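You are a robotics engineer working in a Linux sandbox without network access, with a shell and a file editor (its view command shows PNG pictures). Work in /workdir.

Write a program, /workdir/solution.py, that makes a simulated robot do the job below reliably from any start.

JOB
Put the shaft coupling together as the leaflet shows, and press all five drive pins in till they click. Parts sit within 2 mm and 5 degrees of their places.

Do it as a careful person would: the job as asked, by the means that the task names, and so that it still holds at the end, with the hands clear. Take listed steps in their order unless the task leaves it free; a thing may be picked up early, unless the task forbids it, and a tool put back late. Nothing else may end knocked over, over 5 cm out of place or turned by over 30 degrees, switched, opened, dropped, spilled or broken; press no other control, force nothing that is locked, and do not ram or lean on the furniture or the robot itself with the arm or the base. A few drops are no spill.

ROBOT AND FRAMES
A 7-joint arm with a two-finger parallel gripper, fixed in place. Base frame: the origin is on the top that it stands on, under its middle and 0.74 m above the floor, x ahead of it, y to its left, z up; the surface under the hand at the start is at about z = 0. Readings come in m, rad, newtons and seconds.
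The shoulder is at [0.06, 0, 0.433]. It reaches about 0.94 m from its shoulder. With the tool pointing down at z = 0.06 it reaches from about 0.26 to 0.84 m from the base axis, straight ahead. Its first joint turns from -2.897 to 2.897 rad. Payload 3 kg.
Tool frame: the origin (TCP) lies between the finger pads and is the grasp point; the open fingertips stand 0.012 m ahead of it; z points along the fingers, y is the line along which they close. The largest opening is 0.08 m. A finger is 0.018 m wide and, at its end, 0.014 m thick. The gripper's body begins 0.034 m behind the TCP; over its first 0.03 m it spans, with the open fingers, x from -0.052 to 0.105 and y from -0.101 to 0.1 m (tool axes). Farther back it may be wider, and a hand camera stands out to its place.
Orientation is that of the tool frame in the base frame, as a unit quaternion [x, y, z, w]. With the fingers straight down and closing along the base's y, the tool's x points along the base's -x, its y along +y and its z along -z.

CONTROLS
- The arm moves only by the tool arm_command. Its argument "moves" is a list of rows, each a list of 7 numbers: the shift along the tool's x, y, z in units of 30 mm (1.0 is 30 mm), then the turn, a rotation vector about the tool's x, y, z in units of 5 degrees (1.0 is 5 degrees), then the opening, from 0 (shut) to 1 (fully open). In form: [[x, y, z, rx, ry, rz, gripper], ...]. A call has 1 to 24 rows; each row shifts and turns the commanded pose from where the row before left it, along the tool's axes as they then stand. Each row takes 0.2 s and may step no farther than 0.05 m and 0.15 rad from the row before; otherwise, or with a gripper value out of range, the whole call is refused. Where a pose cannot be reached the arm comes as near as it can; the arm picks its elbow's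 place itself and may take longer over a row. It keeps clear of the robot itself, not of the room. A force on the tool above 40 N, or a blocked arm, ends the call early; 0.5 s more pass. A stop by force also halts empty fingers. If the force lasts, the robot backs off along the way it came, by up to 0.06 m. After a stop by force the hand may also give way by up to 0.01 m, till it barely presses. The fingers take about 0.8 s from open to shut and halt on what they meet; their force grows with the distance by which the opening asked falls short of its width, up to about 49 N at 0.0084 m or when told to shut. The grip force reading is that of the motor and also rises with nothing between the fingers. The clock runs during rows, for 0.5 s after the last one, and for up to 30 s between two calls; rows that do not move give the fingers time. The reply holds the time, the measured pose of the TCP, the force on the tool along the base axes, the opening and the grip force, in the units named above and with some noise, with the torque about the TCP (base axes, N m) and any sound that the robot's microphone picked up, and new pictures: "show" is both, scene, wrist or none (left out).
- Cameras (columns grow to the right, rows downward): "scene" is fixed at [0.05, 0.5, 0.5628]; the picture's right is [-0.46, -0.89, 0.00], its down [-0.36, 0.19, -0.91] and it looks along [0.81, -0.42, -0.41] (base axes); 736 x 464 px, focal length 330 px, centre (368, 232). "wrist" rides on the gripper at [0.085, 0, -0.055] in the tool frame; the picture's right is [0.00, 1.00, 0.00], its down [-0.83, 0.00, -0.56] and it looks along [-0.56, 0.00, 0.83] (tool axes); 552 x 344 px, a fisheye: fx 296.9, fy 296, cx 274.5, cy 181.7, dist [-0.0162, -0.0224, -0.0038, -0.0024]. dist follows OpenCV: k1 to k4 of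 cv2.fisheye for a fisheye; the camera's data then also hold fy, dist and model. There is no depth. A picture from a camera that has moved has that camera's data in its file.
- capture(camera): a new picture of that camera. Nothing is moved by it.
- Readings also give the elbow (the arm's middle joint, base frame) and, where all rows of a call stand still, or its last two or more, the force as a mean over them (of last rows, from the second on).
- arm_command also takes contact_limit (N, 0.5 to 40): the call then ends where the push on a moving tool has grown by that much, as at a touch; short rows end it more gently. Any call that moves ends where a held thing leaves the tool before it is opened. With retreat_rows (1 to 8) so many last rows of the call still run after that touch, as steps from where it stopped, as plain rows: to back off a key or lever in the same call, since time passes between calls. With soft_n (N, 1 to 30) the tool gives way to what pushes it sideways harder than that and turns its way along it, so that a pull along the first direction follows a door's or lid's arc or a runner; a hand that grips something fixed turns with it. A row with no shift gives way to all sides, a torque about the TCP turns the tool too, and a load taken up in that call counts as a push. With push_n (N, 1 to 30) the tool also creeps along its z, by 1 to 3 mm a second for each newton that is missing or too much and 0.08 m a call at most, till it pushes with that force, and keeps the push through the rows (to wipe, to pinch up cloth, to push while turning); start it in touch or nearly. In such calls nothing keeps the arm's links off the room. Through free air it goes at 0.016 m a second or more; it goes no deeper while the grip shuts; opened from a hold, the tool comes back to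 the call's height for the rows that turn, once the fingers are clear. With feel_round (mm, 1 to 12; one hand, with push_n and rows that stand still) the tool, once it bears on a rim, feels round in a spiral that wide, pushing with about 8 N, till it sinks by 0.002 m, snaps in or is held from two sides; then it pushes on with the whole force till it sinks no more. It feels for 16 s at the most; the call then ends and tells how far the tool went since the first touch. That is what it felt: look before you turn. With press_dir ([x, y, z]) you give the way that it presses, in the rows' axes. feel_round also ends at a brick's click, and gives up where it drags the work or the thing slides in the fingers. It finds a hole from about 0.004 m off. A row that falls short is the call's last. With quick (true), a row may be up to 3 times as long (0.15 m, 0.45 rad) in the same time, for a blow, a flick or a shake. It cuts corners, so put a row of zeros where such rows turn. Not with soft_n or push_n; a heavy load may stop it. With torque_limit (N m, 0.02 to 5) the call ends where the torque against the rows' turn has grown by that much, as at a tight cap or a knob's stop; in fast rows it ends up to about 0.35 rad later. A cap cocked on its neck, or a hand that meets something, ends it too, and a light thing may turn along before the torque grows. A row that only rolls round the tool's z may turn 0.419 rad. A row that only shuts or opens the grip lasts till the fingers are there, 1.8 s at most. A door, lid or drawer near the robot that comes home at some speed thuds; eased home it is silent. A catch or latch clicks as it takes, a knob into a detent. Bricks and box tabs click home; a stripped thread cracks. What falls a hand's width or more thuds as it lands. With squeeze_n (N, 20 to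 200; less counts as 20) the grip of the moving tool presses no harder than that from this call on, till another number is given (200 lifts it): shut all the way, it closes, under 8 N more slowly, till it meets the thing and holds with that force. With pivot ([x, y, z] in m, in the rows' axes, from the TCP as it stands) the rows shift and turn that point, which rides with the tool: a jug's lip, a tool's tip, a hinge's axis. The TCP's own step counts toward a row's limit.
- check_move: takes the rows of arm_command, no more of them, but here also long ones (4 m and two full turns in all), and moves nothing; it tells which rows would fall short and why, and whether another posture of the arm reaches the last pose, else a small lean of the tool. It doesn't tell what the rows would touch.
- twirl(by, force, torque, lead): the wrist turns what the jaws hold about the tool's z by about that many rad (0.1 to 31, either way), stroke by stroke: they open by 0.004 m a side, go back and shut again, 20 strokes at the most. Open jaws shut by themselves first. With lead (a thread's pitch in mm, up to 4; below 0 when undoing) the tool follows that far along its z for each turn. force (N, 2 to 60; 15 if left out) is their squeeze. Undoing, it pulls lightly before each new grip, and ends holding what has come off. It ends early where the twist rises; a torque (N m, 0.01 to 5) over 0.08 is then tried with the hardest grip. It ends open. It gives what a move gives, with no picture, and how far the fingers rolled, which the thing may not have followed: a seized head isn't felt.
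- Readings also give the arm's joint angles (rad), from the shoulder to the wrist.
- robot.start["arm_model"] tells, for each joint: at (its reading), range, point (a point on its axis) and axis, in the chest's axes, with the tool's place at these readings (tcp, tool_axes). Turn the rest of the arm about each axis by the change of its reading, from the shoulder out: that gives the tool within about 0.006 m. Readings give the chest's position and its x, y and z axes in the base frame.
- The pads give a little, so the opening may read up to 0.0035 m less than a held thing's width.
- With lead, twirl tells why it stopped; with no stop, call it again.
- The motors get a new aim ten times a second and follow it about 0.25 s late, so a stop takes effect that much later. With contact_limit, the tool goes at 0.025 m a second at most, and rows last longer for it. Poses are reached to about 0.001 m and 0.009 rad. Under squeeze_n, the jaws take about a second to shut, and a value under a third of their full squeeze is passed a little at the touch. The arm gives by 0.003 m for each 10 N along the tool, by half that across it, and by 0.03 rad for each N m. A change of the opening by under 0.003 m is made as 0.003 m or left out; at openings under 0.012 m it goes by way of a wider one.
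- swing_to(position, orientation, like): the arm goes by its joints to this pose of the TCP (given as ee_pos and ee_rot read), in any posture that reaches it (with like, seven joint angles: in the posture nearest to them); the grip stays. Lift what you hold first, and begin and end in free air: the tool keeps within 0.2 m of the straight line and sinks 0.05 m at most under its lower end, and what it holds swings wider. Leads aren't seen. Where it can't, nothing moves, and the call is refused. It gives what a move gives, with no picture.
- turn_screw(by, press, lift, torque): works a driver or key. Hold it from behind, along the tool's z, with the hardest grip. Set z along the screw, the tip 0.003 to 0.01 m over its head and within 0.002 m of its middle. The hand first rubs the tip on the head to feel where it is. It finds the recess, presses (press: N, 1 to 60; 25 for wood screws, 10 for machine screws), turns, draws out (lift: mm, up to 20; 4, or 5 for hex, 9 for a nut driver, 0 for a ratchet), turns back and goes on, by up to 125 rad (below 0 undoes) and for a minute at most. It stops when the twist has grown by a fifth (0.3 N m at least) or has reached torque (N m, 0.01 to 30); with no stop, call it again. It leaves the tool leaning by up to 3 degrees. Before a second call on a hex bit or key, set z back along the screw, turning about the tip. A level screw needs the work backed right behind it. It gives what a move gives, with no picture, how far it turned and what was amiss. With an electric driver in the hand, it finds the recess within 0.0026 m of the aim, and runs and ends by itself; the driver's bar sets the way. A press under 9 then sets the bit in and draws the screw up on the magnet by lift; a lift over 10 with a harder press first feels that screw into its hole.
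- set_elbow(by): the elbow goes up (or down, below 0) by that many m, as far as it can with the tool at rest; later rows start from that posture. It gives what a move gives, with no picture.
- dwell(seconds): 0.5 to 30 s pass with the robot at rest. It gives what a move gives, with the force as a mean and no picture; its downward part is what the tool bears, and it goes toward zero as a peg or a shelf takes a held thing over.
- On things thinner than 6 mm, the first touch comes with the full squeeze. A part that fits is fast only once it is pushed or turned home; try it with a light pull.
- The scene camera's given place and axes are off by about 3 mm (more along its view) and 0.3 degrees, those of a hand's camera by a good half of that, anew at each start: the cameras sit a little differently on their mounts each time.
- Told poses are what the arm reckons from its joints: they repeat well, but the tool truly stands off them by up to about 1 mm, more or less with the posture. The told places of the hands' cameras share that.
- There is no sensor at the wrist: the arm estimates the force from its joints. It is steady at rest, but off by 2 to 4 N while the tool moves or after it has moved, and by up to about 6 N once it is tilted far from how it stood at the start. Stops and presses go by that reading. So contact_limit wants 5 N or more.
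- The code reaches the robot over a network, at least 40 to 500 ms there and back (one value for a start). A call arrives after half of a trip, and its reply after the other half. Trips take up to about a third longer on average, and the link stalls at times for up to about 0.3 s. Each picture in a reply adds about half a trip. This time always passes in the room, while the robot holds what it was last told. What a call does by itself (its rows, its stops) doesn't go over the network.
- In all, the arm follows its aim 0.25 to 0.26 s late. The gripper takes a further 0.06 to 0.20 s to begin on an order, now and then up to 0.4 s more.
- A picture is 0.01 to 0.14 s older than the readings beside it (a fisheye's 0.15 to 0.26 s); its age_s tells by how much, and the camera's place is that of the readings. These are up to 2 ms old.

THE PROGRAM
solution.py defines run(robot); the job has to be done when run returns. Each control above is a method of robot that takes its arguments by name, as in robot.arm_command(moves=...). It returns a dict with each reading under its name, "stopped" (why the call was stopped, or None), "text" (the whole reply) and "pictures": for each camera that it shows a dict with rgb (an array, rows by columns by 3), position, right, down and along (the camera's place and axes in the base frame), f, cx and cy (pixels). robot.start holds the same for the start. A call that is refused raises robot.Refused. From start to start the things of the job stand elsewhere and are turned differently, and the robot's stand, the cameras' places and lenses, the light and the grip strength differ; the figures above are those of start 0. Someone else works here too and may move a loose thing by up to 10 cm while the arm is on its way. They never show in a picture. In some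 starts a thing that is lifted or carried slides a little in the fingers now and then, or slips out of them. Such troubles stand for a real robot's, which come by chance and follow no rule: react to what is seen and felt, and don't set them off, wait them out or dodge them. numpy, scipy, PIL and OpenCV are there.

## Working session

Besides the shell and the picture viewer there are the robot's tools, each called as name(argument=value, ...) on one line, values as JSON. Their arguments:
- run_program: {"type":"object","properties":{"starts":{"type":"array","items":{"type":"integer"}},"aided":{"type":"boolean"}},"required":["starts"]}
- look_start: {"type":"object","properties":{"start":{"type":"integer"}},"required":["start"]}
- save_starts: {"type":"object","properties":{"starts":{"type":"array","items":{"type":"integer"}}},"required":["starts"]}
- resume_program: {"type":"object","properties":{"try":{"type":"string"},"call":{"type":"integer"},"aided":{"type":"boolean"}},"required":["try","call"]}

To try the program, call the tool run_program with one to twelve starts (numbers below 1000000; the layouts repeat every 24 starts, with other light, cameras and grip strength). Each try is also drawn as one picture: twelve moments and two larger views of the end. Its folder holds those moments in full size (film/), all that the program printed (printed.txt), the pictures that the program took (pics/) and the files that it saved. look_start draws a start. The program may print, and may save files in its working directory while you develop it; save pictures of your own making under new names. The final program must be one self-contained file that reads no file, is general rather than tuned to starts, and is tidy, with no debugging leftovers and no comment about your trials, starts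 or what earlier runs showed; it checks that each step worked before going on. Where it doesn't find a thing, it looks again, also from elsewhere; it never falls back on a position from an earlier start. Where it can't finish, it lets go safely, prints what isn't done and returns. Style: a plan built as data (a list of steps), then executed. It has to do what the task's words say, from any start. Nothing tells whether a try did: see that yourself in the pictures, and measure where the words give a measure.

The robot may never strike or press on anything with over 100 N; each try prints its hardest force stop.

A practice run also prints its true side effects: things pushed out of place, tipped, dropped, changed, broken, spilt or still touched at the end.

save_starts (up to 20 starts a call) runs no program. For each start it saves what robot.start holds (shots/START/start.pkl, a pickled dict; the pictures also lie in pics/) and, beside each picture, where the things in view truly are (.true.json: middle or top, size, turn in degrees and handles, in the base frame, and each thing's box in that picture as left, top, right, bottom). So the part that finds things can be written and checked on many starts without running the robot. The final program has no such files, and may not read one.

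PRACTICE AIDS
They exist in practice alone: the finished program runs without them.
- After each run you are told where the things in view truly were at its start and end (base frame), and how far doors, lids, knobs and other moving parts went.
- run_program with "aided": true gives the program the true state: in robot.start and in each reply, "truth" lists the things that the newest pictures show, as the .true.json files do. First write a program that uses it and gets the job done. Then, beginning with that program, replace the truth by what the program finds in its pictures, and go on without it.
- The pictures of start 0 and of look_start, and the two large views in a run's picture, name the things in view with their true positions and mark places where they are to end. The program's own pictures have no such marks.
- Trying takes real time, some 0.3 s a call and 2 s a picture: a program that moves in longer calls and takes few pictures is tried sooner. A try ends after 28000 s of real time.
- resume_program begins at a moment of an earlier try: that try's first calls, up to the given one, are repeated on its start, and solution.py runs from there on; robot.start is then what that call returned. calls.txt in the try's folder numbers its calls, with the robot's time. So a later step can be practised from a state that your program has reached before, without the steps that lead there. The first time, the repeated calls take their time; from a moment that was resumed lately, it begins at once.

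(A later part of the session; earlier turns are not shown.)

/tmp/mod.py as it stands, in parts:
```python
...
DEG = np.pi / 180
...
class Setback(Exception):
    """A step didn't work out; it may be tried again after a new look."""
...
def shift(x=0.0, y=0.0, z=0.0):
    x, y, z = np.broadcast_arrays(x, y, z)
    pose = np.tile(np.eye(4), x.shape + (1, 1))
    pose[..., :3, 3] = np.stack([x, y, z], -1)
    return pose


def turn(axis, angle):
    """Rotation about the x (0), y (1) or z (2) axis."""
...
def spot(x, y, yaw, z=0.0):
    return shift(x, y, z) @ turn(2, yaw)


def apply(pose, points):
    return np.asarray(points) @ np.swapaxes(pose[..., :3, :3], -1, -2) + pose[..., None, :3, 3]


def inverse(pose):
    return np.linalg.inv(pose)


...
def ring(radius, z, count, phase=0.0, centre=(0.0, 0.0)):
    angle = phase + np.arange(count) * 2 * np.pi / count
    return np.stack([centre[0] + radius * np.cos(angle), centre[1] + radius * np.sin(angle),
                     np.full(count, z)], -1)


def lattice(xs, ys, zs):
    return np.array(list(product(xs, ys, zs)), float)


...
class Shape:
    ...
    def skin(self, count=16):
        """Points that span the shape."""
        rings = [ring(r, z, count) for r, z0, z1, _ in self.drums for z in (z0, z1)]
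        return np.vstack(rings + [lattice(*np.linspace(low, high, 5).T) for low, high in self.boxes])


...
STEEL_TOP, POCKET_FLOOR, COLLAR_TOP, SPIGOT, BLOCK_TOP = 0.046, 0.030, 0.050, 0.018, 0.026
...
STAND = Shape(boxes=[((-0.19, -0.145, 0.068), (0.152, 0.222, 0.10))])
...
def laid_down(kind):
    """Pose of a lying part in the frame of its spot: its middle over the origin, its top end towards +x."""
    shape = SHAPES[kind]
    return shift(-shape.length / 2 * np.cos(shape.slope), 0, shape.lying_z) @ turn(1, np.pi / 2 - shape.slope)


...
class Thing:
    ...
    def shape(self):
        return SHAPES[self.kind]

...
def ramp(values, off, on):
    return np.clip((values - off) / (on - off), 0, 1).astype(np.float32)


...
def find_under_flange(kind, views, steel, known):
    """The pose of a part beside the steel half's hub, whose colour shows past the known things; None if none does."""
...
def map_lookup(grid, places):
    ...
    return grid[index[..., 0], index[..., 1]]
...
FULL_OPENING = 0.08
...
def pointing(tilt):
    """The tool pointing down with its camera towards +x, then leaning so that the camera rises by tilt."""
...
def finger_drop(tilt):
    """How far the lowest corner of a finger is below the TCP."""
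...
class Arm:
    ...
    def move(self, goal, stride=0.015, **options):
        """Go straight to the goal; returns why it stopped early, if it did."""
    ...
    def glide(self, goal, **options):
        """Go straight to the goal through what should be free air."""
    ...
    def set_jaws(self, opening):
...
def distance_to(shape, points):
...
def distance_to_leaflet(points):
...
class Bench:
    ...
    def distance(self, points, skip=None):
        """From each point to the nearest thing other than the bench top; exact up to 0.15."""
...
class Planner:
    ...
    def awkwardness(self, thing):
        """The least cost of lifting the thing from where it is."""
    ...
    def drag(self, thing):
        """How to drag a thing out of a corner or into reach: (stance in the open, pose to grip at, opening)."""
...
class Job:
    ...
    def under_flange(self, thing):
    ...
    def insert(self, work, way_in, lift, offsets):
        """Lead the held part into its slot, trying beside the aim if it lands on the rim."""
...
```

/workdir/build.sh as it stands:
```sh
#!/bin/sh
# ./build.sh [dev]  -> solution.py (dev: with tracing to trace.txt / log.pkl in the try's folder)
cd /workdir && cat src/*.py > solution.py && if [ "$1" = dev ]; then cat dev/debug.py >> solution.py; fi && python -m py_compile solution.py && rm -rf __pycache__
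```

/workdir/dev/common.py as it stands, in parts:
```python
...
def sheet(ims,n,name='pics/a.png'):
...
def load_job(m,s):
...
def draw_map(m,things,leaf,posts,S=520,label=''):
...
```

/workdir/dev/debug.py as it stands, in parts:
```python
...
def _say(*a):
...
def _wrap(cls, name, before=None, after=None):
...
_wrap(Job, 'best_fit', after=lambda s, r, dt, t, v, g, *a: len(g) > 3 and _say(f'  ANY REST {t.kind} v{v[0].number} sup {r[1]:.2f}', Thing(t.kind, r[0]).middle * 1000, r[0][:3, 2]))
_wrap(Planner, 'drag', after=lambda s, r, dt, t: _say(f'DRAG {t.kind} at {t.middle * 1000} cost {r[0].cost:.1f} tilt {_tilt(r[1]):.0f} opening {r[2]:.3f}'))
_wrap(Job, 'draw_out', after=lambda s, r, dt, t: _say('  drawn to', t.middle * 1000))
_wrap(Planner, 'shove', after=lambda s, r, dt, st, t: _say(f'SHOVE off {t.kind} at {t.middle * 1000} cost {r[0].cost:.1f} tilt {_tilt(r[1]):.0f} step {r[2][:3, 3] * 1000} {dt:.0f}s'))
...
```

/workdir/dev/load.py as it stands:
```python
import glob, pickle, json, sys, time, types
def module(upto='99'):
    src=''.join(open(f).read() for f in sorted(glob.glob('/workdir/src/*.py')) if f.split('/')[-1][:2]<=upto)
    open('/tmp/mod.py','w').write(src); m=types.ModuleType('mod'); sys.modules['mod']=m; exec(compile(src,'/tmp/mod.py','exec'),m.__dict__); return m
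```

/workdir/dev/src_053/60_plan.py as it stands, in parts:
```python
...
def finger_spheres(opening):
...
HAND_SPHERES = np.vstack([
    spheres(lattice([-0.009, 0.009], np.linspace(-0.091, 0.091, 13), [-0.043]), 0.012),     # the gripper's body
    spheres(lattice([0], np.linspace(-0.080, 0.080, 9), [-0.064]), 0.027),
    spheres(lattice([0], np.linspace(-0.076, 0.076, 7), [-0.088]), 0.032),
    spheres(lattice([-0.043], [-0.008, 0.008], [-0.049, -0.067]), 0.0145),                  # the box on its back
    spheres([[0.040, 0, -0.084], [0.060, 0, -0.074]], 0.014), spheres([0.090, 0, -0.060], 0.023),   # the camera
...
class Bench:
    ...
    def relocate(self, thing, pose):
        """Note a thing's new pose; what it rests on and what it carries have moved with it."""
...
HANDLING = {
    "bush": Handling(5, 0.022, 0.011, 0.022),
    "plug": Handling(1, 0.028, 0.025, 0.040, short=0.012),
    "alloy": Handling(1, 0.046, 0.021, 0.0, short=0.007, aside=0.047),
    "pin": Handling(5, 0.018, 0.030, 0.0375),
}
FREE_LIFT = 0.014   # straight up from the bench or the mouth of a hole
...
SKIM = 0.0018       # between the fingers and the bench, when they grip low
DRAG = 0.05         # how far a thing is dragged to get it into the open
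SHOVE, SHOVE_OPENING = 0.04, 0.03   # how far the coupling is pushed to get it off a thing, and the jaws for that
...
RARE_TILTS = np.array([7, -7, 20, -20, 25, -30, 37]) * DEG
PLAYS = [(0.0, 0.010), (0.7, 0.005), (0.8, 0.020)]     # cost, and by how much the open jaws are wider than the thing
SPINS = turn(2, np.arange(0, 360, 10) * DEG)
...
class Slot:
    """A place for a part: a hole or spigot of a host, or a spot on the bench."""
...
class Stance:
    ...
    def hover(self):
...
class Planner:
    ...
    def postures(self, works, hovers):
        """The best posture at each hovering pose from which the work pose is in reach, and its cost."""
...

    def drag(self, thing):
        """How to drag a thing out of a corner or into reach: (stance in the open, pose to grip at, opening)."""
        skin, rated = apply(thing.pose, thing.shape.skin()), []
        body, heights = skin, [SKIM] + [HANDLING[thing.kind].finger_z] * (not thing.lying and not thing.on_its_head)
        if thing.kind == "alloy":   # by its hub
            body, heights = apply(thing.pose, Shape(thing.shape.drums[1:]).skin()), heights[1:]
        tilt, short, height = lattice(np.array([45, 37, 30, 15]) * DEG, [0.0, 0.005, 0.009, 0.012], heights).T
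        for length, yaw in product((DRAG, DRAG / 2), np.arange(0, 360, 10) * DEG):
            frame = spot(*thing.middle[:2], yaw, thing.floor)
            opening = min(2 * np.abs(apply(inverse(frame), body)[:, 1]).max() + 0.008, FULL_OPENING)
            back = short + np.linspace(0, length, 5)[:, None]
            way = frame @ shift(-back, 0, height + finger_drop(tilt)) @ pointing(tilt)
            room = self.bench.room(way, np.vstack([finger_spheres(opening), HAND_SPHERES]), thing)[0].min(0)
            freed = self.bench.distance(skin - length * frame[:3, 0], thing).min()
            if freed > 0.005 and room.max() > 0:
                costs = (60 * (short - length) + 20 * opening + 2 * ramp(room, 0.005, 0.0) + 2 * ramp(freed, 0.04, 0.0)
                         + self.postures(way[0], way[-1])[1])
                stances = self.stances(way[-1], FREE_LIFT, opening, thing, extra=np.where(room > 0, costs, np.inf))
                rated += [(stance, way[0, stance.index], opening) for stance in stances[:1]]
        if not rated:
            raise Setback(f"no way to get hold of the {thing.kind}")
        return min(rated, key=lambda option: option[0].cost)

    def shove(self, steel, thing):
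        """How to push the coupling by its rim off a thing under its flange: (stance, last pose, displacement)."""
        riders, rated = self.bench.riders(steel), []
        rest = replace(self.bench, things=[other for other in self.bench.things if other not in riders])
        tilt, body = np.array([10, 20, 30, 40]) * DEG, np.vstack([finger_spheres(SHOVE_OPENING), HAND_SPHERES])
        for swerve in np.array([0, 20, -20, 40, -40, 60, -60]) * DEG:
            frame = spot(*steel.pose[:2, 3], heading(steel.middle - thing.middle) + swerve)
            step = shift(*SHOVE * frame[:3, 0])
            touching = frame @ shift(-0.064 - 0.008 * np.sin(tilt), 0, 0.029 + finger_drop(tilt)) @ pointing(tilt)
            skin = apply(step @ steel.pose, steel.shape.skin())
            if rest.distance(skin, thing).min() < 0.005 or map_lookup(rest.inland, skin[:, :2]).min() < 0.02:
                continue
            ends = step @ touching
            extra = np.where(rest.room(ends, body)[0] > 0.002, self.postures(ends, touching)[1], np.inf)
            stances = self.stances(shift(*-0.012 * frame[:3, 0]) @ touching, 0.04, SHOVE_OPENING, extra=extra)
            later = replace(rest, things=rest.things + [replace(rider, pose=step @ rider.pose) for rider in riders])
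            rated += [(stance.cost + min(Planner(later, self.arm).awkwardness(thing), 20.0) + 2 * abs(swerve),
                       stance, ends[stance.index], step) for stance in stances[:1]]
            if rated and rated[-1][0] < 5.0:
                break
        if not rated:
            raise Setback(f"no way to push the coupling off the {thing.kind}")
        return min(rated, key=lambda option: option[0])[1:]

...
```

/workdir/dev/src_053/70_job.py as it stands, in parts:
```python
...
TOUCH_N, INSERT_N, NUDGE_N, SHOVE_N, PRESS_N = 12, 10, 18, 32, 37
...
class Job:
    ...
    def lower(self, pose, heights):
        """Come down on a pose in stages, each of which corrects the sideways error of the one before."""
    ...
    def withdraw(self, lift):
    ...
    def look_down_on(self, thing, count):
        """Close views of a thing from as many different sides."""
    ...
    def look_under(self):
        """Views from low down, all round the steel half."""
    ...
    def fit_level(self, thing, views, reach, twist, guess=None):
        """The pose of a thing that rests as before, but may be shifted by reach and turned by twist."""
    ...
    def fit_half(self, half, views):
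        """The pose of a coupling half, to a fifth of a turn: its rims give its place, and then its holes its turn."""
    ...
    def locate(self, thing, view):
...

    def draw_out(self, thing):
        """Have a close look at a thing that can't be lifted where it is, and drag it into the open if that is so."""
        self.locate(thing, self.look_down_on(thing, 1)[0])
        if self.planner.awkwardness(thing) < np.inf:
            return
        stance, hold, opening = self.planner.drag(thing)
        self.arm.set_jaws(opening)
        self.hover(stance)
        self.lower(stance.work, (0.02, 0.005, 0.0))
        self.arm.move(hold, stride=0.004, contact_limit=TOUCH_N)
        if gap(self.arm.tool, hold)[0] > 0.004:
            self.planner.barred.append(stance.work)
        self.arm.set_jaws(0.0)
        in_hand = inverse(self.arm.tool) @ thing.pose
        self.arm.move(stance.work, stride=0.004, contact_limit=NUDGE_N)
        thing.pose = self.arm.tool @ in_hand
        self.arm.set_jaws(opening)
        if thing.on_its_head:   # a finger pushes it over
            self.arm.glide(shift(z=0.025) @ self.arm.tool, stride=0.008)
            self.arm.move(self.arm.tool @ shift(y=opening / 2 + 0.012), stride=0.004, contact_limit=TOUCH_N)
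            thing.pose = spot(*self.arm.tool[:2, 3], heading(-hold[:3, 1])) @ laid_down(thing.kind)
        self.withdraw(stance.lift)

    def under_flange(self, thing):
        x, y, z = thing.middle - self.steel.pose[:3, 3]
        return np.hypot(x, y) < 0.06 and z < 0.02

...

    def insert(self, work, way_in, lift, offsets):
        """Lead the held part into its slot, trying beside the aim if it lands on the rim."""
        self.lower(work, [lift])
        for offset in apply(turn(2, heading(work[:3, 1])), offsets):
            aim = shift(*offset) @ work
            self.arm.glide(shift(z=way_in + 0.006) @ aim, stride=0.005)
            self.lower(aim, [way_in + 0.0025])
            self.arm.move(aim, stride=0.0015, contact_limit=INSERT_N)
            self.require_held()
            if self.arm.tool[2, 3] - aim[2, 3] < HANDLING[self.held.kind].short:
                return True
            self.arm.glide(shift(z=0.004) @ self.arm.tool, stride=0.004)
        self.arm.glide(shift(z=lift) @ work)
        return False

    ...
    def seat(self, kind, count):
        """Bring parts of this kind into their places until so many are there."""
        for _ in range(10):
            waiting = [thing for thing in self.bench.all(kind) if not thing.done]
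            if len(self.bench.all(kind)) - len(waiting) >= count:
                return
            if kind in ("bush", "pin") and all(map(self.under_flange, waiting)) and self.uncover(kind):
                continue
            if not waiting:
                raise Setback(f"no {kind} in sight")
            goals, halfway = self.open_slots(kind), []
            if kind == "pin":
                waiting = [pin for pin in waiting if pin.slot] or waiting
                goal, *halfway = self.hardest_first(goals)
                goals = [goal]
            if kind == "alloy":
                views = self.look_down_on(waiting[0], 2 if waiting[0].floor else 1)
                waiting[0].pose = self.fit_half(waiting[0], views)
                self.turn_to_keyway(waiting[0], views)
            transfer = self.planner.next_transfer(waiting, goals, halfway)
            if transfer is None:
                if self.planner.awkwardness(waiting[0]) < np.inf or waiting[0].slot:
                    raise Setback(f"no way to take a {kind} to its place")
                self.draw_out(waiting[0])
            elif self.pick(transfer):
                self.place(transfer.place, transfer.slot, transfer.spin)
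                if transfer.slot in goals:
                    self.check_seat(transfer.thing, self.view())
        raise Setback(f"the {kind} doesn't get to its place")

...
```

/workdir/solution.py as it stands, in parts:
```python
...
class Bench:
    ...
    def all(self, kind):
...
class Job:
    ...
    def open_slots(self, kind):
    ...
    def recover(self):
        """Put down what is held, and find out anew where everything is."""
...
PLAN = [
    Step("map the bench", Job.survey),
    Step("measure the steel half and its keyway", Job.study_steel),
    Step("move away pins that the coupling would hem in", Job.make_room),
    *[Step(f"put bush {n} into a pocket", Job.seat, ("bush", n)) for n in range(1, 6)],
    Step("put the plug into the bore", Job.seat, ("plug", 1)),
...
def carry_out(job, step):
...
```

```bash
cd /workdir; export OMP_NUM_THREADS=1; cat > dev/mc_corner.py <<'EOF'
"""python dev/mc_corner.py make | test [kind] : parts resting against obstacles; which can't be got hold of"""
from common import *
m=module('70'); globals().update(m.__dict__)
def scene(s,kind):
    j=load_job(m,s); b=j.bench
    b.things=[t for t in b.things if t.kind in('steel','block')]
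    if kind=='pin': b.things.append(Thing('alloy',j.steel.pose@shift(z=COLLAR_TOP)))
    return j
def nearest(j,P):
    b=j.bench; d={'leaflet':distance_to_leaflet(apply(inverse(b.leaflet),P)).min(),'stand':distance_to(STAND,P*[1,1,0]+[0,0,.08]).min()}
    for t in b.things: d[t.kind]=distance_to(t.shape,apply(inverse(t.pose),P*[1,1,0]+[0,0,.02 if t.kind=='block' else .04])).min()
    k=min(d,key=d.get); return k,d[k]
if sys.argv[1]=='make':
    rng=np.random.default_rng(2); cases=[]
    for s in range(24,48):
        j=scene(s,'pin'); b=j.bench; n=0
        while n<12:
            c=ring(rng.uniform(.15,.8),0,1,rng.uniform(-.8,1.7))[0,:2]
            p=Thing('pin',spot(*c,rng.random()*7)@laid_down('pin')); P=apply(p.pose,p.shape.skin())
            if b.distance(P).min()<-.003 or map_lookup(b.inland,c)<.03 or j.under_flange(p): continue
            k,d=nearest(j,P)
            if d>.012 or d<-.02: continue
            if k=='leaflet' and (inverse(b.leaflet)@p.pose)[0,3]>.17: continue
            n+=1; cases.append((s,k,p.pose))
    pickle.dump(cases,open('/tmp/corner.pkl','wb'))
else:
    cases=pickle.load(open('/tmp/corner.pkl','rb')); part=int(sys.argv[2]); out=[]
    only=pickle.load(open(sys.argv[4],'rb')) if sys.argv[4:] else None
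    for i,(s,k,pose) in list(enumerate(cases))[part::2]:
        if only is not None and i not in only: continue
        j=scene(s,'pin'); p=Thing('pin',pose); j.bench.things.append(p); t0=time.process_time()
        r='lift'
        if j.planner.awkwardness(p)==np.inf:
            try: r='drag'; c=j.planner.drag(p)
            except Setback: r='NONE'
        out.append((i,s,k,r,time.process_time()-t0))
    pickle.dump(out,open(f'/tmp/corner_{sys.argv[3]}_{part}.pkl','wb'))
EOF
python dev/mc_corner.py make && (timeout 560 python dev/mc_corner.py test 0 old & timeout 560 python dev/mc_corner.py test 1 old; wait)
cat > /tmp/rep.py <<'EOF'
import pickle,sys,collections
o=sum((pickle.load(open(f'/tmp/corner_{sys.argv[1]}_{p}.pkl','rb')) for p in (0,1)),[])
c=collections.Counter((k,r) for i,s,k,r,t in o); print(sorted(c.items())); print('max cpu',max(t for *_,t in o))
pickle.dump({i for i,s,k,r,t in o if r!='lift'},open(f'/tmp/hard_{sys.argv[1]}.pkl','wb'))
EOF
python /tmp/rep.py old
```

```text
[(('block', 'NONE'), 1), (('block', 'drag'), 4), (('block', 'lift'), 27), (('leaflet', 'NONE'), 1), (('leaflet', 'lift'), 19), (('stand', 'NONE'), 84), (('stand', 'drag'), 1), (('stand', 'lift'), 120), (('steel', 'NONE'), 3), (('steel', 'drag'), 9), (('steel', 'lift'), 19)]
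max cpu 2.7023077670000006
```

```bash
cd /workdir; export OMP_NUM_THREADS=1; python - <<'EOF'
p='dev/mc_corner.py'; s=open(p).read()
s=s.replace("""b=j.bench; n=0
        while n<12:""","""b=j.bench; want={'leaflet':4,'side':4,'block':4,'steel':4,'stand':2}
        for _ in range(60000):
            if not any(want.values()): break""")
s=s.replace("""            p=Thing('pin',spot(*c,rng.random()*7)@laid_down('pin')); P=apply(p.pose,p.shape.skin())
""","""            if b.distance(np.append(c,.03)[None])[0]>.07: continue
            p=Thing('pin',spot(*c,rng.random()*7)@laid_down('pin')); P=apply(p.pose,p.shape.skin())
""")
s=s.replace("""            n+=1; cases""","""            if k=='leaflet' and (inverse(b.leaflet)@p.pose)[0,3]>0: k='side'
            if k=='alloy': k='steel'
            if k=='stand' and d<0 or not want[k]: continue
            want[k]-=1; cases""")
open(p,'w').write(s)
EOF
time python dev/mc_corner.py make && (timeout 500 python dev/mc_corner.py test 0 old & timeout 500 python dev/mc_corner.py test 1 old; wait); python /tmp/rep.py old
```

```text
[(('block', 'NONE'), 3), (('block', 'drag'), 15), (('block', 'lift'), 78), (('leaflet', 'lift'), 96), (('side', 'NONE'), 33), (('side', 'drag'), 3), (('side', 'lift'), 60), (('stand', 'NONE'), 2), (('stand', 'drag'), 1), (('stand', 'lift'), 45), (('steel', 'NONE'), 12), (('steel', 'drag'), 30), (('steel', 'lift'), 54)]
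max cpu 2.4298947860000055
real	0m43.998s
user	0m43.680s
sys	0m0.052s
```

```bash
cd /workdir; export OMP_NUM_THREADS=1; python - <<'EOF'
p='src/60_plan.py'; s=open(p).read()
a=s.index("    def drag(self, thing):"); b=s.index("    def shove(self, steel, thing):")
new='''    def drags(self, thing, centre):
        """Ways to grip a thing around a point and drag it, as (stance in the open, pose to grip at, opening)."""
        drums = thing.shape.drums[1:] if thing.kind == "alloy" else thing.shape.drums   # that one goes by its hub
        body = apply(thing.pose, np.vstack([ring(r, z, 16) for r, z0, z1, _ in drums for z in np.linspace(z0, z1, 7)]))
        heights = [SKIM] * (thing.kind != "alloy") + [HANDLING[thing.kind].finger_z] * (thing.pose[2, 2] >= 0.7)
        tilt, short, height = lattice(DRAG_TILTS, [0.0, 0.005, 0.009, 0.012], heights).T
        leaning_back = turn(2, np.pi * (tilt < 0)) @ pointing(tilt)
        skin, options = apply(thing.pose, thing.shape.skin()), []
        for length, yaw in product((DRAG, DRAG / 2), np.arange(0, 360, 10) * DEG):
            frame = spot(*centre[:2], yaw, thing.floor)
            ahead, aside, _ = apply(inverse(frame), body).T
            opening = min(2 * np.abs(aside[ahead < 0.018]).max() + 0.008, FULL_OPENING)
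            way = frame @ shift(-short - np.linspace(0, length, 5)[:, None], 0, height + finger_drop(tilt)) @ leaning_back
            room = self.bench.room(way, np.vstack([finger_spheres(opening), HAND_SPHERES]), thing)[0].min(0)
            freed = self.bench.distance(skin - length * frame[:3, 0], thing).min()
            if freed > 0.005 and room.max() > 0:
                costs = (60 * (short - length) + 20 * opening + 2 * ramp(room, 0.005, 0.0) + 2 * ramp(freed, 0.04, 0.0)
                         + 0.5 * (tilt < 0) + self.postures(way[0], way[-1])[1])
                stances = self.stances(way[-1], FREE_LIFT, opening, thing, extra=np.where(room > 0, costs, np.inf))
                options += [(stance, way[0, stance.index], opening) for stance in stances[:1]]
        return options

    def drag(self, thing):
        """The best way to drag a thing out of a corner or into reach: by its middle, else by an end."""
        reach = (thing.shape.length / 2 - 0.005) * thing.pose[:3, 2]
        options = self.drags(thing, thing.middle)
        if thing.lying and not options:
            options = self.drags(thing, thing.middle - reach) + self.drags(thing, thing.middle + reach)
        if not options:
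            raise Setback(f"no way to get hold of the {thing.kind}")
        return min(options, key=lambda option: option[0].cost)

'''
s=s[:a]+new+s[b:]
s=s.replace("PLAYS = [","DRAG_TILTS = np.array([47, 40, 30, 15, -27, -20]) * DEG\nPLAYS = [")
open(p,'w').write(s)
EOF
(timeout 500 python dev/mc_corner.py test 0 new /tmp/hard_old.pkl & timeout 500 python dev/mc_corner.py test 1 new /tmp/hard_old.pkl; wait); python /tmp/rep.py new; python /tmp/r155.py | tail -12
```

```text
 [ 620. -225.  165.]
 [ 615.  790.   30.]
 [ 620.  800.   30.]
 [ 615.  815.   15.]
 [ 640. -270.  255.]
 [ 635. -250.  255.]
 [ 640. -245.  255.]
 [ 635. -225.  165.]
 [ 655. -260.   15.]
 [ 655. -245.   15.]]
[533.83  70.74   7.67] 60.37492584768466
awk infTraceback (most recent call last):
  File "/workdir/dev/mc_corner.py", line 39, in <module>
    try: r='drag'; c=j.planner.drag(p)
                     ~~~~~~~~~~~~~~^^^
  File "/tmp/mod.py", line 1301, in drag
    options = self.drags(thing, thing.middle)
  File "/tmp/mod.py", line 1280, in drags
    heights = [SKIM] * (thing.kind != "alloy") + [HANDLING[thing.kind].finger_z] * (thing.pose[2, 2] >= 0.7)
                                                 ~~~~~~~~~~~~~~~~~~~~~~~~~~~~~~~~^~~~~~~~~~~~~~~~~~~~~~~~~~~
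TypeError: can't multiply sequence by non-int of type 'numpy.bool'
Traceback (most recent call last):
  File "/workdir/dev/mc_corner.py", line 39, in <module>
    try: r='drag'; c=j.planner.drag(p)
                     ~~~~~~~~~~~~~~^^^
  File "/tmp/mod.py", line 1301, in drag
    options = self.drags(thing, thing.middle)
  File "/tmp/mod.py", line 1280, in drags
    heights = [SKIM] * (thing.kind != "alloy") + [HANDLING[thing.kind].finger_z] * (thing.pose[2, 2] >= 0.7)
                                                 ~~~~~~~~~~~~~~~~~~~~~~~~~~~~~~~~^~~~~~~~~~~~~~~~~~~~~~~~~~~
TypeError: can't multiply sequence by non-int of type 'numpy.bool'
Traceback (most recent call last):
  File "/tmp/rep.py", line 2, in <module>
    o=sum((pickle.load(open(f'/tmp/corner_{sys.argv[1]}_{p}.pkl','rb')) for p in (0,1)),[])
  File "/tmp/rep.py", line 2, in <genexpr>
    o=sum((pickle.load(open(f'/tmp/corner_{sys.argv[1]}_{p}.pkl','rb')) for p in (0,1)),[])
                       ~~~~^^^^^^^^^^^^^^^^^^^^^^^^^^^^^^^^^^^^^^^^^^^
FileNotFoundError: [Errno 2] No such file or directory: '/tmp/corner_new_0.pkl'
Traceback (most recent call last):
  File "/tmp/r155.py", line 20, in <module>
    try: print(j.planner.drag(pin))
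               ~~~~~~~~~~~~~~^^^^^
  File "/tmp/mod.py", line 1301, in drag
    options = self.drags(thing, thing.middle)
  File "/tmp/mod.py", line 1280, in drags
    heights = [SKIM] * (thing.kind != "alloy") + [HANDLING[thing.kind].finger_z] * (thing.pose[2, 2] >= 0.7)
                                                 ~~~~~~~~~~~~~~~~~~~~~~~~~~~~~~~~^~~~~~~~~~~~~~~~~~~~~~~~~~~
TypeError: can't multiply sequence by non-int of type 'numpy.bool'
```

```bash
cd /workdir; export OMP_NUM_THREADS=1; python - <<'EOF'
p='src/60_plan.py'; s=open(p).read()
a=s.index("    def drags(self, thing, centre):"); b=s.index("            room = self.bench.room(way, np.vstack([finger_spheres(opening), HAND_SPHERES]), thing)")
new='''    def drags(self, thing, centre):
        """Ways to grip a thing around a point and drag it, as (stance in the open, pose to grip at, opening)."""
        drums = thing.shape.drums
        heights = [SKIM] + [HANDLING[thing.kind].finger_z] * (not thing.lying and not thing.on_its_head)
        if thing.kind == "alloy":   # by its hub
            drums, heights = drums[1:], heights[1:]
        body = apply(thing.pose, np.vstack([ring(r, z, 16) for r, z0, z1, _ in drums for z in np.linspace(z0, z1, 7)]))
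        tilt, short, height = lattice(DRAG_TILTS, [0.0, 0.005, 0.009, 0.012], heights).T
        holds = shift(-short, 0, height + finger_drop(tilt)) @ turn(2, np.pi * (tilt < 0)) @ pointing(tilt)
        skin, options = apply(thing.pose, thing.shape.skin()), []
        for length, yaw in product((DRAG, DRAG / 2), np.arange(0, 360, 10) * DEG):
            frame = spot(*centre[:2], yaw, thing.floor)
            ahead, aside, _ = apply(inverse(frame), body).T
            opening = min(2 * np.abs(aside[ahead < 0.018]).max() + 0.008, FULL_OPENING)
            way = frame @ shift(np.linspace(0, -length, 5))[:, None] @ holds
'''
s=s[:a]+new+s[b:]
open(p,'w').write(s)
EOF
(timeout 500 python dev/mc_corner.py test 0 new /tmp/hard_old.pkl & timeout 500 python dev/mc_corner.py test 1 new /tmp/hard_old.pkl; wait); python /tmp/rep.py new; python /tmp/r155.py | tail -12
```

```text
[(('block', 'NONE'), 3), (('block', 'drag'), 15), (('side', 'NONE'), 9), (('side', 'drag'), 27), (('stand', 'NONE'), 2), (('stand', 'drag'), 1), (('steel', 'NONE'), 6), (('steel', 'drag'), 36)]
max cpu 3.8816437629999996
 [ 635. -225.  165.]
 [ 655. -260.   15.]
 [ 655. -245.   15.]]
[533.83  70.74   7.67] 60.37492584768466
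awk inf
(Stance(work=array([[ 0.15, -0.98, -0.08,  0.54],
       [-0.88, -0.17,  0.45,  0.  ],
       [-0.45,  0.  , -0.89,  0.02],
       [ 0.  ,  0.  ,  0.  ,  1.  ]]), lift=0.014, joints=array([-0.1 ,  0.65, -0.01,  2.2 ,  0.87,  0.62, -2.65]), cost=np.float64(-0.009972201099365752), index=np.int64(17)), array([[ 0.15, -0.98, -0.08,  0.53],
       [-0.88, -0.17,  0.45,  0.05],
       [-0.45,  0.  , -0.89,  0.02],
       [ 0.  ,  0.  ,  0.  ,  1.  ]]), np.float64(0.06033040623353635))
```

```bash
cd /workdir; export OMP_NUM_THREADS=1; sed -i 's|reach = (thing.shape.length / 2 - 0.005) \* thing.pose\[:3, 2\]|reach = (thing.shape.length / 2 - 0.011) * thing.pose[:3, 2]|' src/60_plan.py
(timeout 500 python dev/mc_corner.py test 0 new /tmp/hard_old.pkl & timeout 500 python dev/mc_corner.py test 1 new /tmp/hard_old.pkl; wait); python /tmp/rep.py new
cat > /tmp/show.py <<'EOF'
import sys; sys.path.insert(0,'/workdir/dev')
from common import *
m=module('70'); globals().update(m.__dict__)
cases=pickle.load(open('/tmp/corner.pkl','rb')); o=sum((pickle.load(open(f'/tmp/corner_{sys.argv[1]}_{p}.pkl','rb')) for p in (0,1)),[])
ims=[]
for i,s,k,r,t in sorted(o):
    if r!='NONE': continue
    j=load_job(m,s); b=j.bench; th=[(t.kind,t.pose) for t in b.things if t.kind in('steel','block')]+[('pin',cases[i][2])]
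    S=900; im=draw_map(m,th,b.leaflet,b.posts,S=S); c=Thing('pin',cases[i][2]).middle
    im=cv2.copyMakeBorder(im,150,150,150,150,cv2.BORDER_CONSTANT,value=(255,255,255)); x,y=int((0.8-c[1])*S)+150,int((1.0-c[0])*S)+150
    im=im[y-125:y+125,x-125:x+125].copy(); cv2.putText(im,f'{i} s{s} {c[0]:.2f},{c[1]:.2f}',(3,15),0,.5,(0,0,200)); im[0]=im[:,0]=0; ims.append(im)
sheet(ims,6)
EOF
python /tmp/show.py new
```

```text
[(('block', 'NONE'), 3), (('block', 'drag'), 15), (('side', 'NONE'), 10), (('side', 'drag'), 26), (('stand', 'NONE'), 2), (('stand', 'drag'), 1), (('steel', 'NONE'), 7), (('steel', 'drag'), 35)]
max cpu 3.951316500000001
```

View /workdir/pics/a.png

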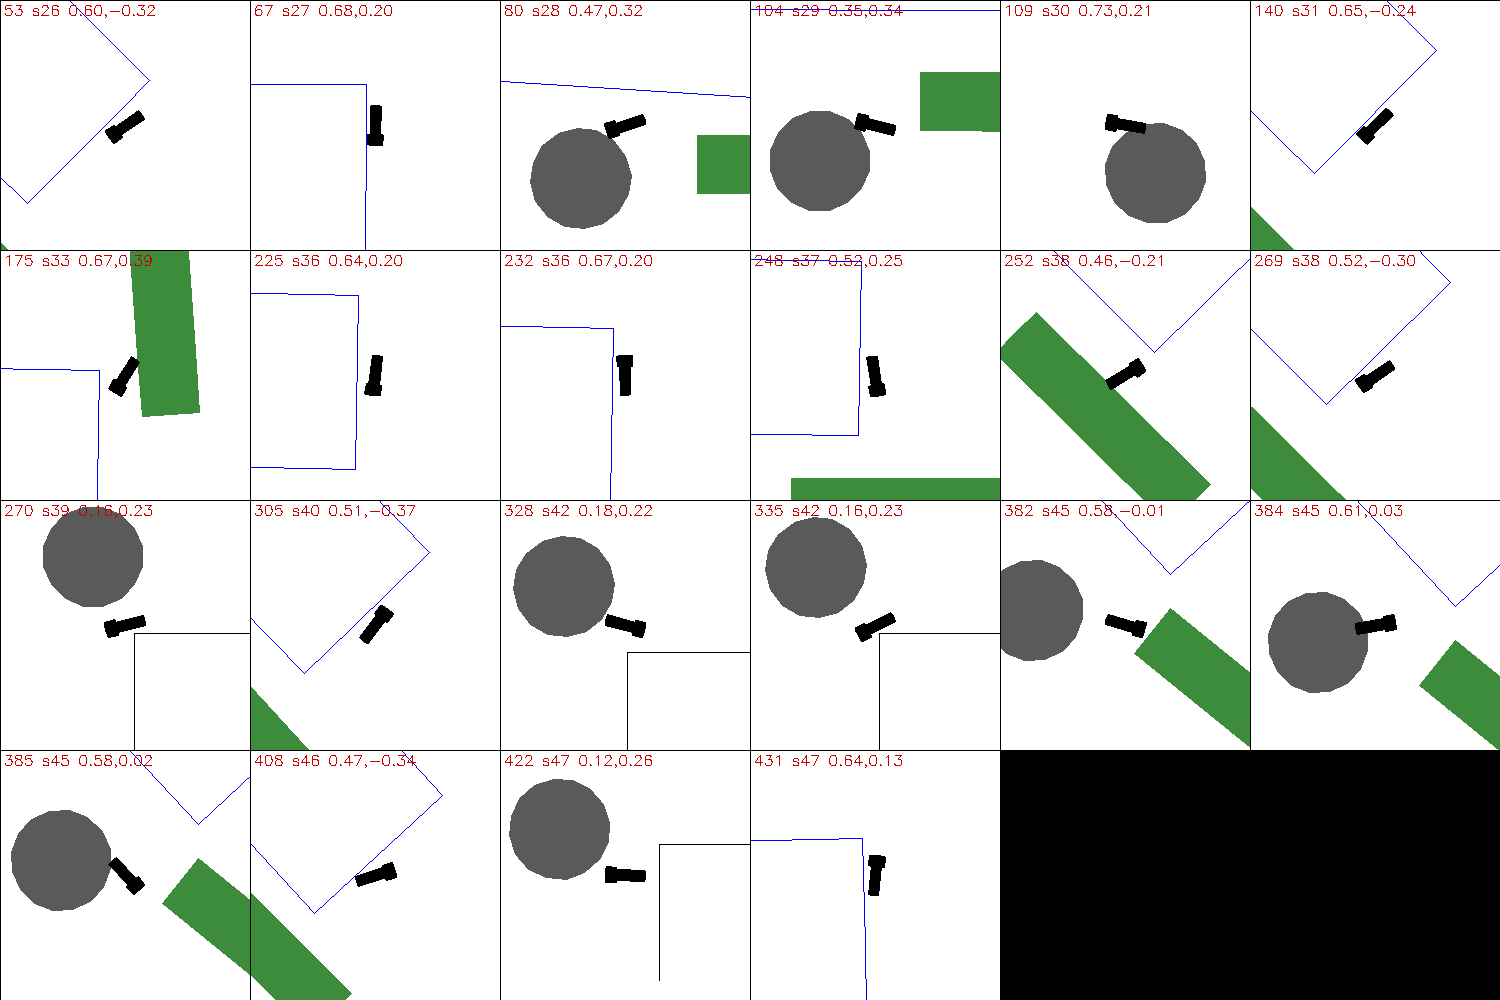

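```bash
cd /workdir; export OMP_NUM_THREADS=1; python - <<'EOF'
p='src/60_plan.py'; s=open(p).read()
s=s.replace('''by its middle, else by an end."""''','''by its middle, else by an end; or None."""''')
s=s.replace('''        if not options:
            raise Setback(f"no way to get hold of the {thing.kind}")
        return min(options, key=lambda option: option[0].cost)
''','''        return min(options, key=lambda option: option[0].cost, default=None)
''')
s=s.replace('''"""How to push the coupling by its rim off a thing under its flange: (stance, last pose, displacement)."""''','''"""How to push the coupling by its rim away from a thing: (stance, last pose, displacement)."""''')
open(p,'w').write(s)
p='src/70_job.py'; s=open(p).read()
old=s[s.index("    def draw_out(self, thing):"):s.index("        self.arm.set_jaws(opening)\n        self.hover(stance)\n        self.lower(stance.work, (0.02, 0.005, 0.0))")]
new='''    def set_free(self, thing):
        """Have a close look at a thing that can't be lifted where it is, and get it into the open if that is so."""
        self.locate(thing, self.look_down_on(thing, 1)[0])
        if self.planner.awkwardness(thing) < np.inf:
            return
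        drag = self.planner.drag(thing)
        if drag is not None:
            self.draw_out(thing, *drag)
        elif np.linalg.norm(thing.middle - self.steel.middle) < 0.12:
            self.shove_off(thing)
        else:
            raise Setback(f"no way to get hold of the {thing.kind}")

    def draw_out(self, thing, stance, hold, opening):
'''
s=s.replace(old,new)
old=s[s.index("    def under_flange(self, thing):"):s.index("    def insert(self, work, way_in, lift, offsets):")]
new='''    def shove_off(self, thing):
        """Push the coupling away from a thing that it covers or hems in."""
        stance, end, step = self.planner.shove(self.steel, thing)
        self.arm.set_jaws(SHOVE_OPENING)
        self.hover(stance)
        self.lower(stance.work, (stance.lift, 0.0))
        stuck = self.arm.move(end, stride=0.003, contact_limit=SHOVE_N)
        self.bench.relocate(self.steel, step @ self.steel.pose)
        self.arm.glide(shift(*-0.3 * step[:3, 3]) @ self.arm.tool, stride=0.004)
        self.withdraw(stance.lift)
        if stuck:
            raise Setback("the coupling doesn't slide")
        self.bench.relocate(self.top, self.fit_half(self.top, self.look_down_on(self.steel, 1)))

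    def under_flange(self, thing):
        x, y, z = thing.middle - self.steel.pose[:3, 3]
        return np.hypot(x, y) < 0.06 and z < 0.02

    def uncover(self, kind):
        """Look under the flange for a part of this kind, and push the coupling off it; False if none shows there."""
        views = self.look_down_on(self.steel, 1)
        self.bench.relocate(self.top, self.fit_level(self.top, views, 0.012, 8 * DEG))
        known = [thing for thing in self.bench.things if not self.under_flange(thing) or thing.kind != kind]
        pose = find_under_flange(kind, views + self.look_under(), self.steel, known)
        if pose is None:
            return False
        self.bench.things = known + [Thing(kind, pose)]
        self.shove_off(self.bench.things[-1])
        return True

'''
s=s.replace(old,new)
s=s.replace("self.draw_out(waiting[0])","self.set_free(waiting[0])")
open(p,'w').write(s)

p='dev/mc_corner.py'; s=open(p).read()
s=s.replace("""            try: r='drag'; c=j.planner.drag(p)
            except Setback: r='NONE'
""","""            r='drag' if j.planner.drag(p) else 'NONE'
            n=0
            while r=='NONE' and np.linalg.norm(p.middle-j.steel.middle)<.12 and n<2:
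                n+=1
                try: step=j.planner.shove(j.steel,p)[2]
                except Setback: break
                for t in j.bench.things:
                    if t.kind in('steel','alloy'): t.pose=step@t.pose
                if j.planner.awkwardness(p)<np.inf or j.planner.drag(p): r=f'shove{n}'
""")
s=s.replace("b.things.append(Thing('alloy',j.steel.pose@shift(z=COLLAR_TOP)))","b.things.append(Thing('alloy',j.steel.pose@shift(z=COLLAR_TOP),Slot(shift(z=COLLAR_TOP),j.steel)))")
open(p,'w').write(s)
p='dev/debug.py'; s=open(p).read()
s=s.replace("_wrap(Planner, 'drag', after=lambda s, r, dt, t: _say(","_wrap(Planner, 'drag', after=lambda s, r, dt, t: r and _say(")
s=s.replace("_wrap(Job, 'draw_out', after=lambda s, r, dt, t: _say(","_wrap(Job, 'draw_out', after=lambda s, r, dt, t, *a: _say(")
open(p,'w').write(s)
EOF
(timeout 500 python dev/mc_corner.py test 0 new2 /tmp/hard_new.pkl & timeout 500 python dev/mc_corner.py test 1 new2 /tmp/hard_new.pkl; wait); python /tmp/rep.py new2; awk 'length>120{print FILENAME": "FNR}' src/*.py; cat dev/faults2.py; cat dev/cold.py; sed -n 80,200p dev/debug.py
```

```text
[(('block', 'NONE'), 2), (('block', 'drag'), 15), (('block', 'shove1'), 1), (('side', 'NONE'), 10), (('side', 'drag'), 26), (('stand', 'NONE'), 2), (('stand', 'drag'), 1), (('steel', 'drag'), 35), (('steel', 'shove1'), 7)]
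max cpu 4.92537802199999

# ===== dev only: let go at a random point of the carry, to practise the recovery =====
_RNG = []; _place0 = Job.place
def _place(self, stance, slot, spin):
    if not _RNG: _RNG.append(np.random.default_rng(int(abs(self.steel.pose[0, 3]) * 1e6)))
    rng = _RNG[0]; kind = self.held.kind
    if slot.host is None or rng.random() > {'bush': .25, 'plug': .5, 'alloy': .4, 'pin': .3}[kind]: return _place0(self, stance, slot, spin)
    way = [self.arm.joints] + self.planner.way(stance.joints, load_spheres(self.held, self.grip), self.held)
    u = rng.uniform(0.3, 1.0) * (len(way) - 1); i = int(u)
    for q in way[1:i + 1] + [way[i] + (u - i) * (way[i + 1] - way[i])]: self.swing_along(self.arm.joints, q, 1.1)
    _say('FAULT', kind, self.arm.tool[:3, 3], 'from coupling', round(float(np.linalg.norm((self.arm.tool - self.steel.pose)[:2, 3])), 3))
    self.arm.set_jaws(self.grip.opening + 0.01); self.arm.set_jaws(0.0)
    raise Setback('dropped on purpose')
Job.place = _place

# ===== dev only: take up a try that has no log, by looking at everything afresh =====
def run(robot):
    st = _pk.load(open(f'/workdir/shots/{_COLD}/start.pkl', 'rb'))
    robot.start = {**{k: v for k, v in st.items() if k != 'pictures'}, **robot.start}
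    try:
        job = Job(robot); job.arm.move(shift(z=0.05) @ job.arm.tool)
        job.survey(); job.study_steel()
        views = job.look_down_on(job.steel, 2)
        for kind in ('bush', 'plug'):
            for t in job.take_stock(kind, views): t.done = True
        job.read_map()
        _AFTER(job)
    except SystemExit: pass
    except Exception: _say(_tb.format_exc()); print(_tb.format_exc()[-600:])
    finally:
        _say('END cpu', round(_time.process_time()), 'real', round(_time.time() - _T0)); _pk.dump(_LOG, open('log.pkl', 'wb'))
def _go_on(job, first, last=99):
    for step in PLAN[first:last]:
        if not carry_out(job, step): print('gave up'); return
_key0 = Job.turn_to_keyway
def _key(self, half, views):
    if half.kind != 'steel': return _key0(self, half, views)
    yaw = [t for t in views[0].truth if t['name'].startswith('steel')][0]['yaw'] * DEG
    half.pose = half.pose @ turn(2, np.round(wrap(yaw - half.yaw) / (72 * DEG)) * 72 * DEG); _say('steel yaw', half.yaw / DEG, yaw / DEG)
Job.turn_to_keyway = _key
_wrap(Job, 'look_under', after=lambda s, r, dt: _say('  low views', [v.number for v in r]))
_wrap(Job, 'uncover', after=lambda s, r, dt, k: _say('  uncover', r, s.steel.pose[:3, 3] * 1000))
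_RESUME = None
_carry0 = carry_out
def carry_out(job, step):
    n = PLAN.index(step); b = job.bench
    if _RESUME and n < _RESUME[1]: return True
    if _RESUME and n == _RESUME[1]:
        d = [e[2] for e in _pk.load(open(_RESUME[0], 'rb')) if e[:2] == ('state', n)][0]
        b.things = [Thing(k, p, None, dn) for k, p, dn, _ in d['things']]
        for t, (_, _, _, sl) in zip(b.things, d['things']): t.slot = sl and Slot(sl[0], b.things[sl[1]], *sl[2:])
        b.leaflet, b.posts, b.inland = d['leaflet'], d['posts'], d['inland'].astype(float); job.steel = b.all('steel')[0]
        job.wood, job.mount_error, job.surveys, job.arm.jaws = d['wood'], d['mount'], d['surveys'], d['jaws']; job.pressed = [b.things[i] for i in d['pressed']]
    if job.steel and job.held is None:
        ix = {id(t): i for i, t in enumerate(b.things)}
        _LOG.append(('state', n, dict(things=[(t.kind, t.pose.copy(), t.done, t.slot and (t.slot.local, ix[id(t.host)], t.slot.hole, t.slot.depth, t.slot.lift)) for t in b.things], leaflet=b.leaflet, posts=b.posts,
            inland=b.inland.astype(np.float16), wood=job.wood, mount=job.mount_error.copy(), surveys=job.surveys, jaws=job.arm.jaws, pressed=[ix[id(t)] for t in job.pressed], time=job.arm.reading['time'], joints=job.arm.joints)))
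    _say('STEP', n, step.words)
    if _RESUME and n >= _RESUME[2]: raise SystemExit
    return _carry0(job, step)
_run0 = run
def run(robot):
    if _RESUME: robot.start = {**[e[1] for e in _pk.load(open(_RESUME[0], 'rb')) if e[0] == 'start'][0], **robot.start}
    try: _run0(robot)
    except SystemExit: pass
    except Exception: _say(_tb.format_exc()); print(_tb.format_exc()[-600:])
    finally:
        _say('END cpu', round(_time.process_time()), 'real', round(_time.time() - _T0)); _pk.dump(_LOG, open('log.pkl', 'wb'))
```

```bash
cd /workdir; cat > dev/cold155.py <<'EOF'

# ===== dev only: take up try 053_start155 with its last pin beside the leaflet =====
def run(robot):
    st = _pk.load(open('/workdir/shots/155/start.pkl', 'rb'))
    robot.start = {**{k: v for k, v in st.items() if k != 'pictures'}, **robot.start}
    try:
        job = Job(robot); b = job.bench; job.steel = Thing('steel', spot(.179, .431, 89 * DEG)); b.things = [job.steel]
        for kind in ('bush', 'plug', 'alloy', 'pin'):
            for sl in job.open_slots(kind):
                if kind != 'pin' or np.linalg.norm(sl.pose[:2, 3] - [.180, .471]) > .02:
                    b.things.append(Thing(kind, shift(z=-.0215 * (kind == 'pin')) @ sl.pose, sl, True))
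        job.pressed = b.all('pin'); _say('pressed', len(job.pressed))
        job.arm.move(shift(z=0.1) @ job.arm.tool); job.recover()
        for step in PLAN[-3:]:
            if not carry_out(job, step): print('gave up'); break
    except Exception: _say(_tb.format_exc()); print(_tb.format_exc()[-600:])
    finally:
        _say('END cpu', round(_time.process_time())); _pk.dump(_LOG, open('log.pkl', 'wb'))
EOF
./build.sh dev; cat dev/cold155.py >> solution.py
```

```text
(no output)
```

resume_program(try="053_start155", call=777)

```text
start 155: the program ran to its end; ended at 1588 s after 108 calls; force stops 1, the hardest at 40 N; side effects: none; picture: runs/055_start155/film.png
truly, at the start (base frame, m): steel coupling half middle [0.179, 0.431, 0.023], turned 89.0 degrees; centring plug middle [0.316, 0.288, 0.02], turned -56.0 degrees; alloy coupling half middle [0.232, 0.115, 0.019], turned 38.0 degrees; buffer bush middle [0.31, 0.459, 0.01], turned -143.0 degrees; buffer bush middle [0.365, 0.374, 0.01], turned -75.0 degrees; buffer bush middle [0.295, 0.61, 0.01], turned -106.0 degrees; buffer bush middle [0.4, 0.27, 0.01], turned 174.0 degrees; buffer bush middle [0.185, 0.653, 0.01], turned -139.0 degrees; drive pin middle [0.419, 0.452, 0.008], turned 150.0 degrees; drive pin middle [0.349, -0.083, 0.008], turned -19.0 degrees; drive pin middle [0.137, 0.272, 0.008], turned -177.0 degrees; drive pin middle [0.446, 0.356, 0.008], turned 34.0 degrees; drive pin middle [0.47, -0.056, 0.008], turned 54.0 degrees
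truly, at the end (base frame, m): steel coupling half middle [0.179, 0.431, 0.023], turned 89.0 degrees; centring plug middle [0.179, 0.431, 0.048], turned -44.0 degrees; alloy coupling half middle [0.179, 0.431, 0.069], turned 89.0 degrees; drive pin middle [0.155, 0.399, 0.052], turned 72.0 degrees; drive pin middle [0.142, 0.444, 0.052], turned 129.0 degrees; drive pin middle [0.218, 0.443, 0.052], turned 19.0 degrees; drive pin middle [0.202, 0.398, 0.052], turned -32.0 degrees; drive pin middle [0.18, 0.471, 0.052], turned 161.0 degrees; shaft coupling leaflet middle [0.578, 0.304, 0.133], turned -91.0 degrees
```

```bash
cd /workdir; cut -c1-220 runs/055_start155/trace.txt | grep -v "fit_level" | tail -30
```

```text
[1402] pressed 4
[1431] map 2s steel(0.179,0.431) block(0.379,0.051) pinL(0.534,0.071) posts 27 leaflet True
[1436]     swing posture [ 0.4   0.05 -0.01  2.53 -0.    0.86  0.04] -> [ 0.15  0.05  0.23  2.53 -0.02  0.87  0.05]
[1444]   stock pin []
[1444] map 2s steel(0.180,0.432) block(0.379,0.051) pinL(0.534,0.071) posts 27 leaflet True
[1444] STEP 18 set pin 5 into its hole
[1444]    vias 1 0.2s
[1454]     swing posture [ 0.43  0.04 -0.01  2.46  0.23  0.71  0.15] -> [ 0.61  0.04 -0.2   2.46  0.24  0.71  0.14]
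[1458]   ANY REST pin v10 sup 0.83 [534.    72.04  13.22] [ 0.51  0.8  -0.33]
[1458] DRAG pin at [533.92  70.66   7.68] cost 0.5 tilt -27 opening 0.047
[1466]    vias 1 0.2s
[1492]   drawn to [533.66  21.48   7.8 ]
[1492] PLAN w12 pin at [533.66  21.48   7.8 ] -> bench cost 1.1 (0.5,0.0) tilts 0,0 q [ 0.02  0.59  0.    2.41  0.    0.14 -1.02] [-0.5   0.56  0.    2.51  0.    0.08  1.07] 0.7s
[1498]   pick False 0.0214
[1498] PLAN w12 pin at [527.04  25.77   7.38] -> bench cost 1.2 (0.7,0.0) tilts -0,-0 q [ 0.03  0.59  0.    2.41  0.    0.14 -1.6 ] [ 1.11  0.86  0.    1.78  0.    0.5  -1.5 ] 0.8s
[1510]   pick True 0.0108
[1510]    vias 2 0.4s
[1525] PLAN w18 pin at [330.48 580.04   7.8 ] -> alloy0 cost 0.6 (0.2,0.0) tilts 45,-39 q [ 1.37  1.07  0.01  1.42 -0.84  1.14 -0.68] [ 1.34  0.72  0.    1.7  -0.03  1.41 -3.18] 0.1s
[1526]    vias 1 0.1s
[1538]   pick True 0.0168
[1545]   measure_grip pin v14 sup 0.79 d [ 0.75 -0.59  1.03] r [-0.   -0.03  0.  ]  
[1545]   measure_grip pin v14 sup 0.73 d [ 1.39 -0.61  0.45] r [-0.   -2.03  0.  ]  
[1552]   insert True way 10.0 off [-0.28  0.17  0.17] F [0.6, -0.7, 0.4]
[1557]   fit_seated pin v15 sup 0.87 d [-0.48  0.06  0.  ] r [-0.06 -0.97  0.  ]  
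[1557] STEP 19 press pin 5 till it clicks
[1578]     arm_command   ['heard: snap'] F [-1.7, -1.6, 8.3] at [178.7 471.3  86. ]
[1582]   push True
[1582] STEP 20 move clear
[1588] END cpu 19
```

```bash
cd /workdir; sed -i "s/{'bush': .25, 'plug': .5, 'alloy': .4, 'pin': .3}/{'bush': .2, 'plug': .4, 'alloy': .3, 'pin': .4}/; s/rng.uniform(0.3, 1.0)/rng.uniform(0.15, 1.0)/" dev/faults2.py; ./build.sh dev; cat dev/faults2.py >> solution.py; python -m py_compile solution.py; rm -rf __pycache__
```

```text
(no output)
```

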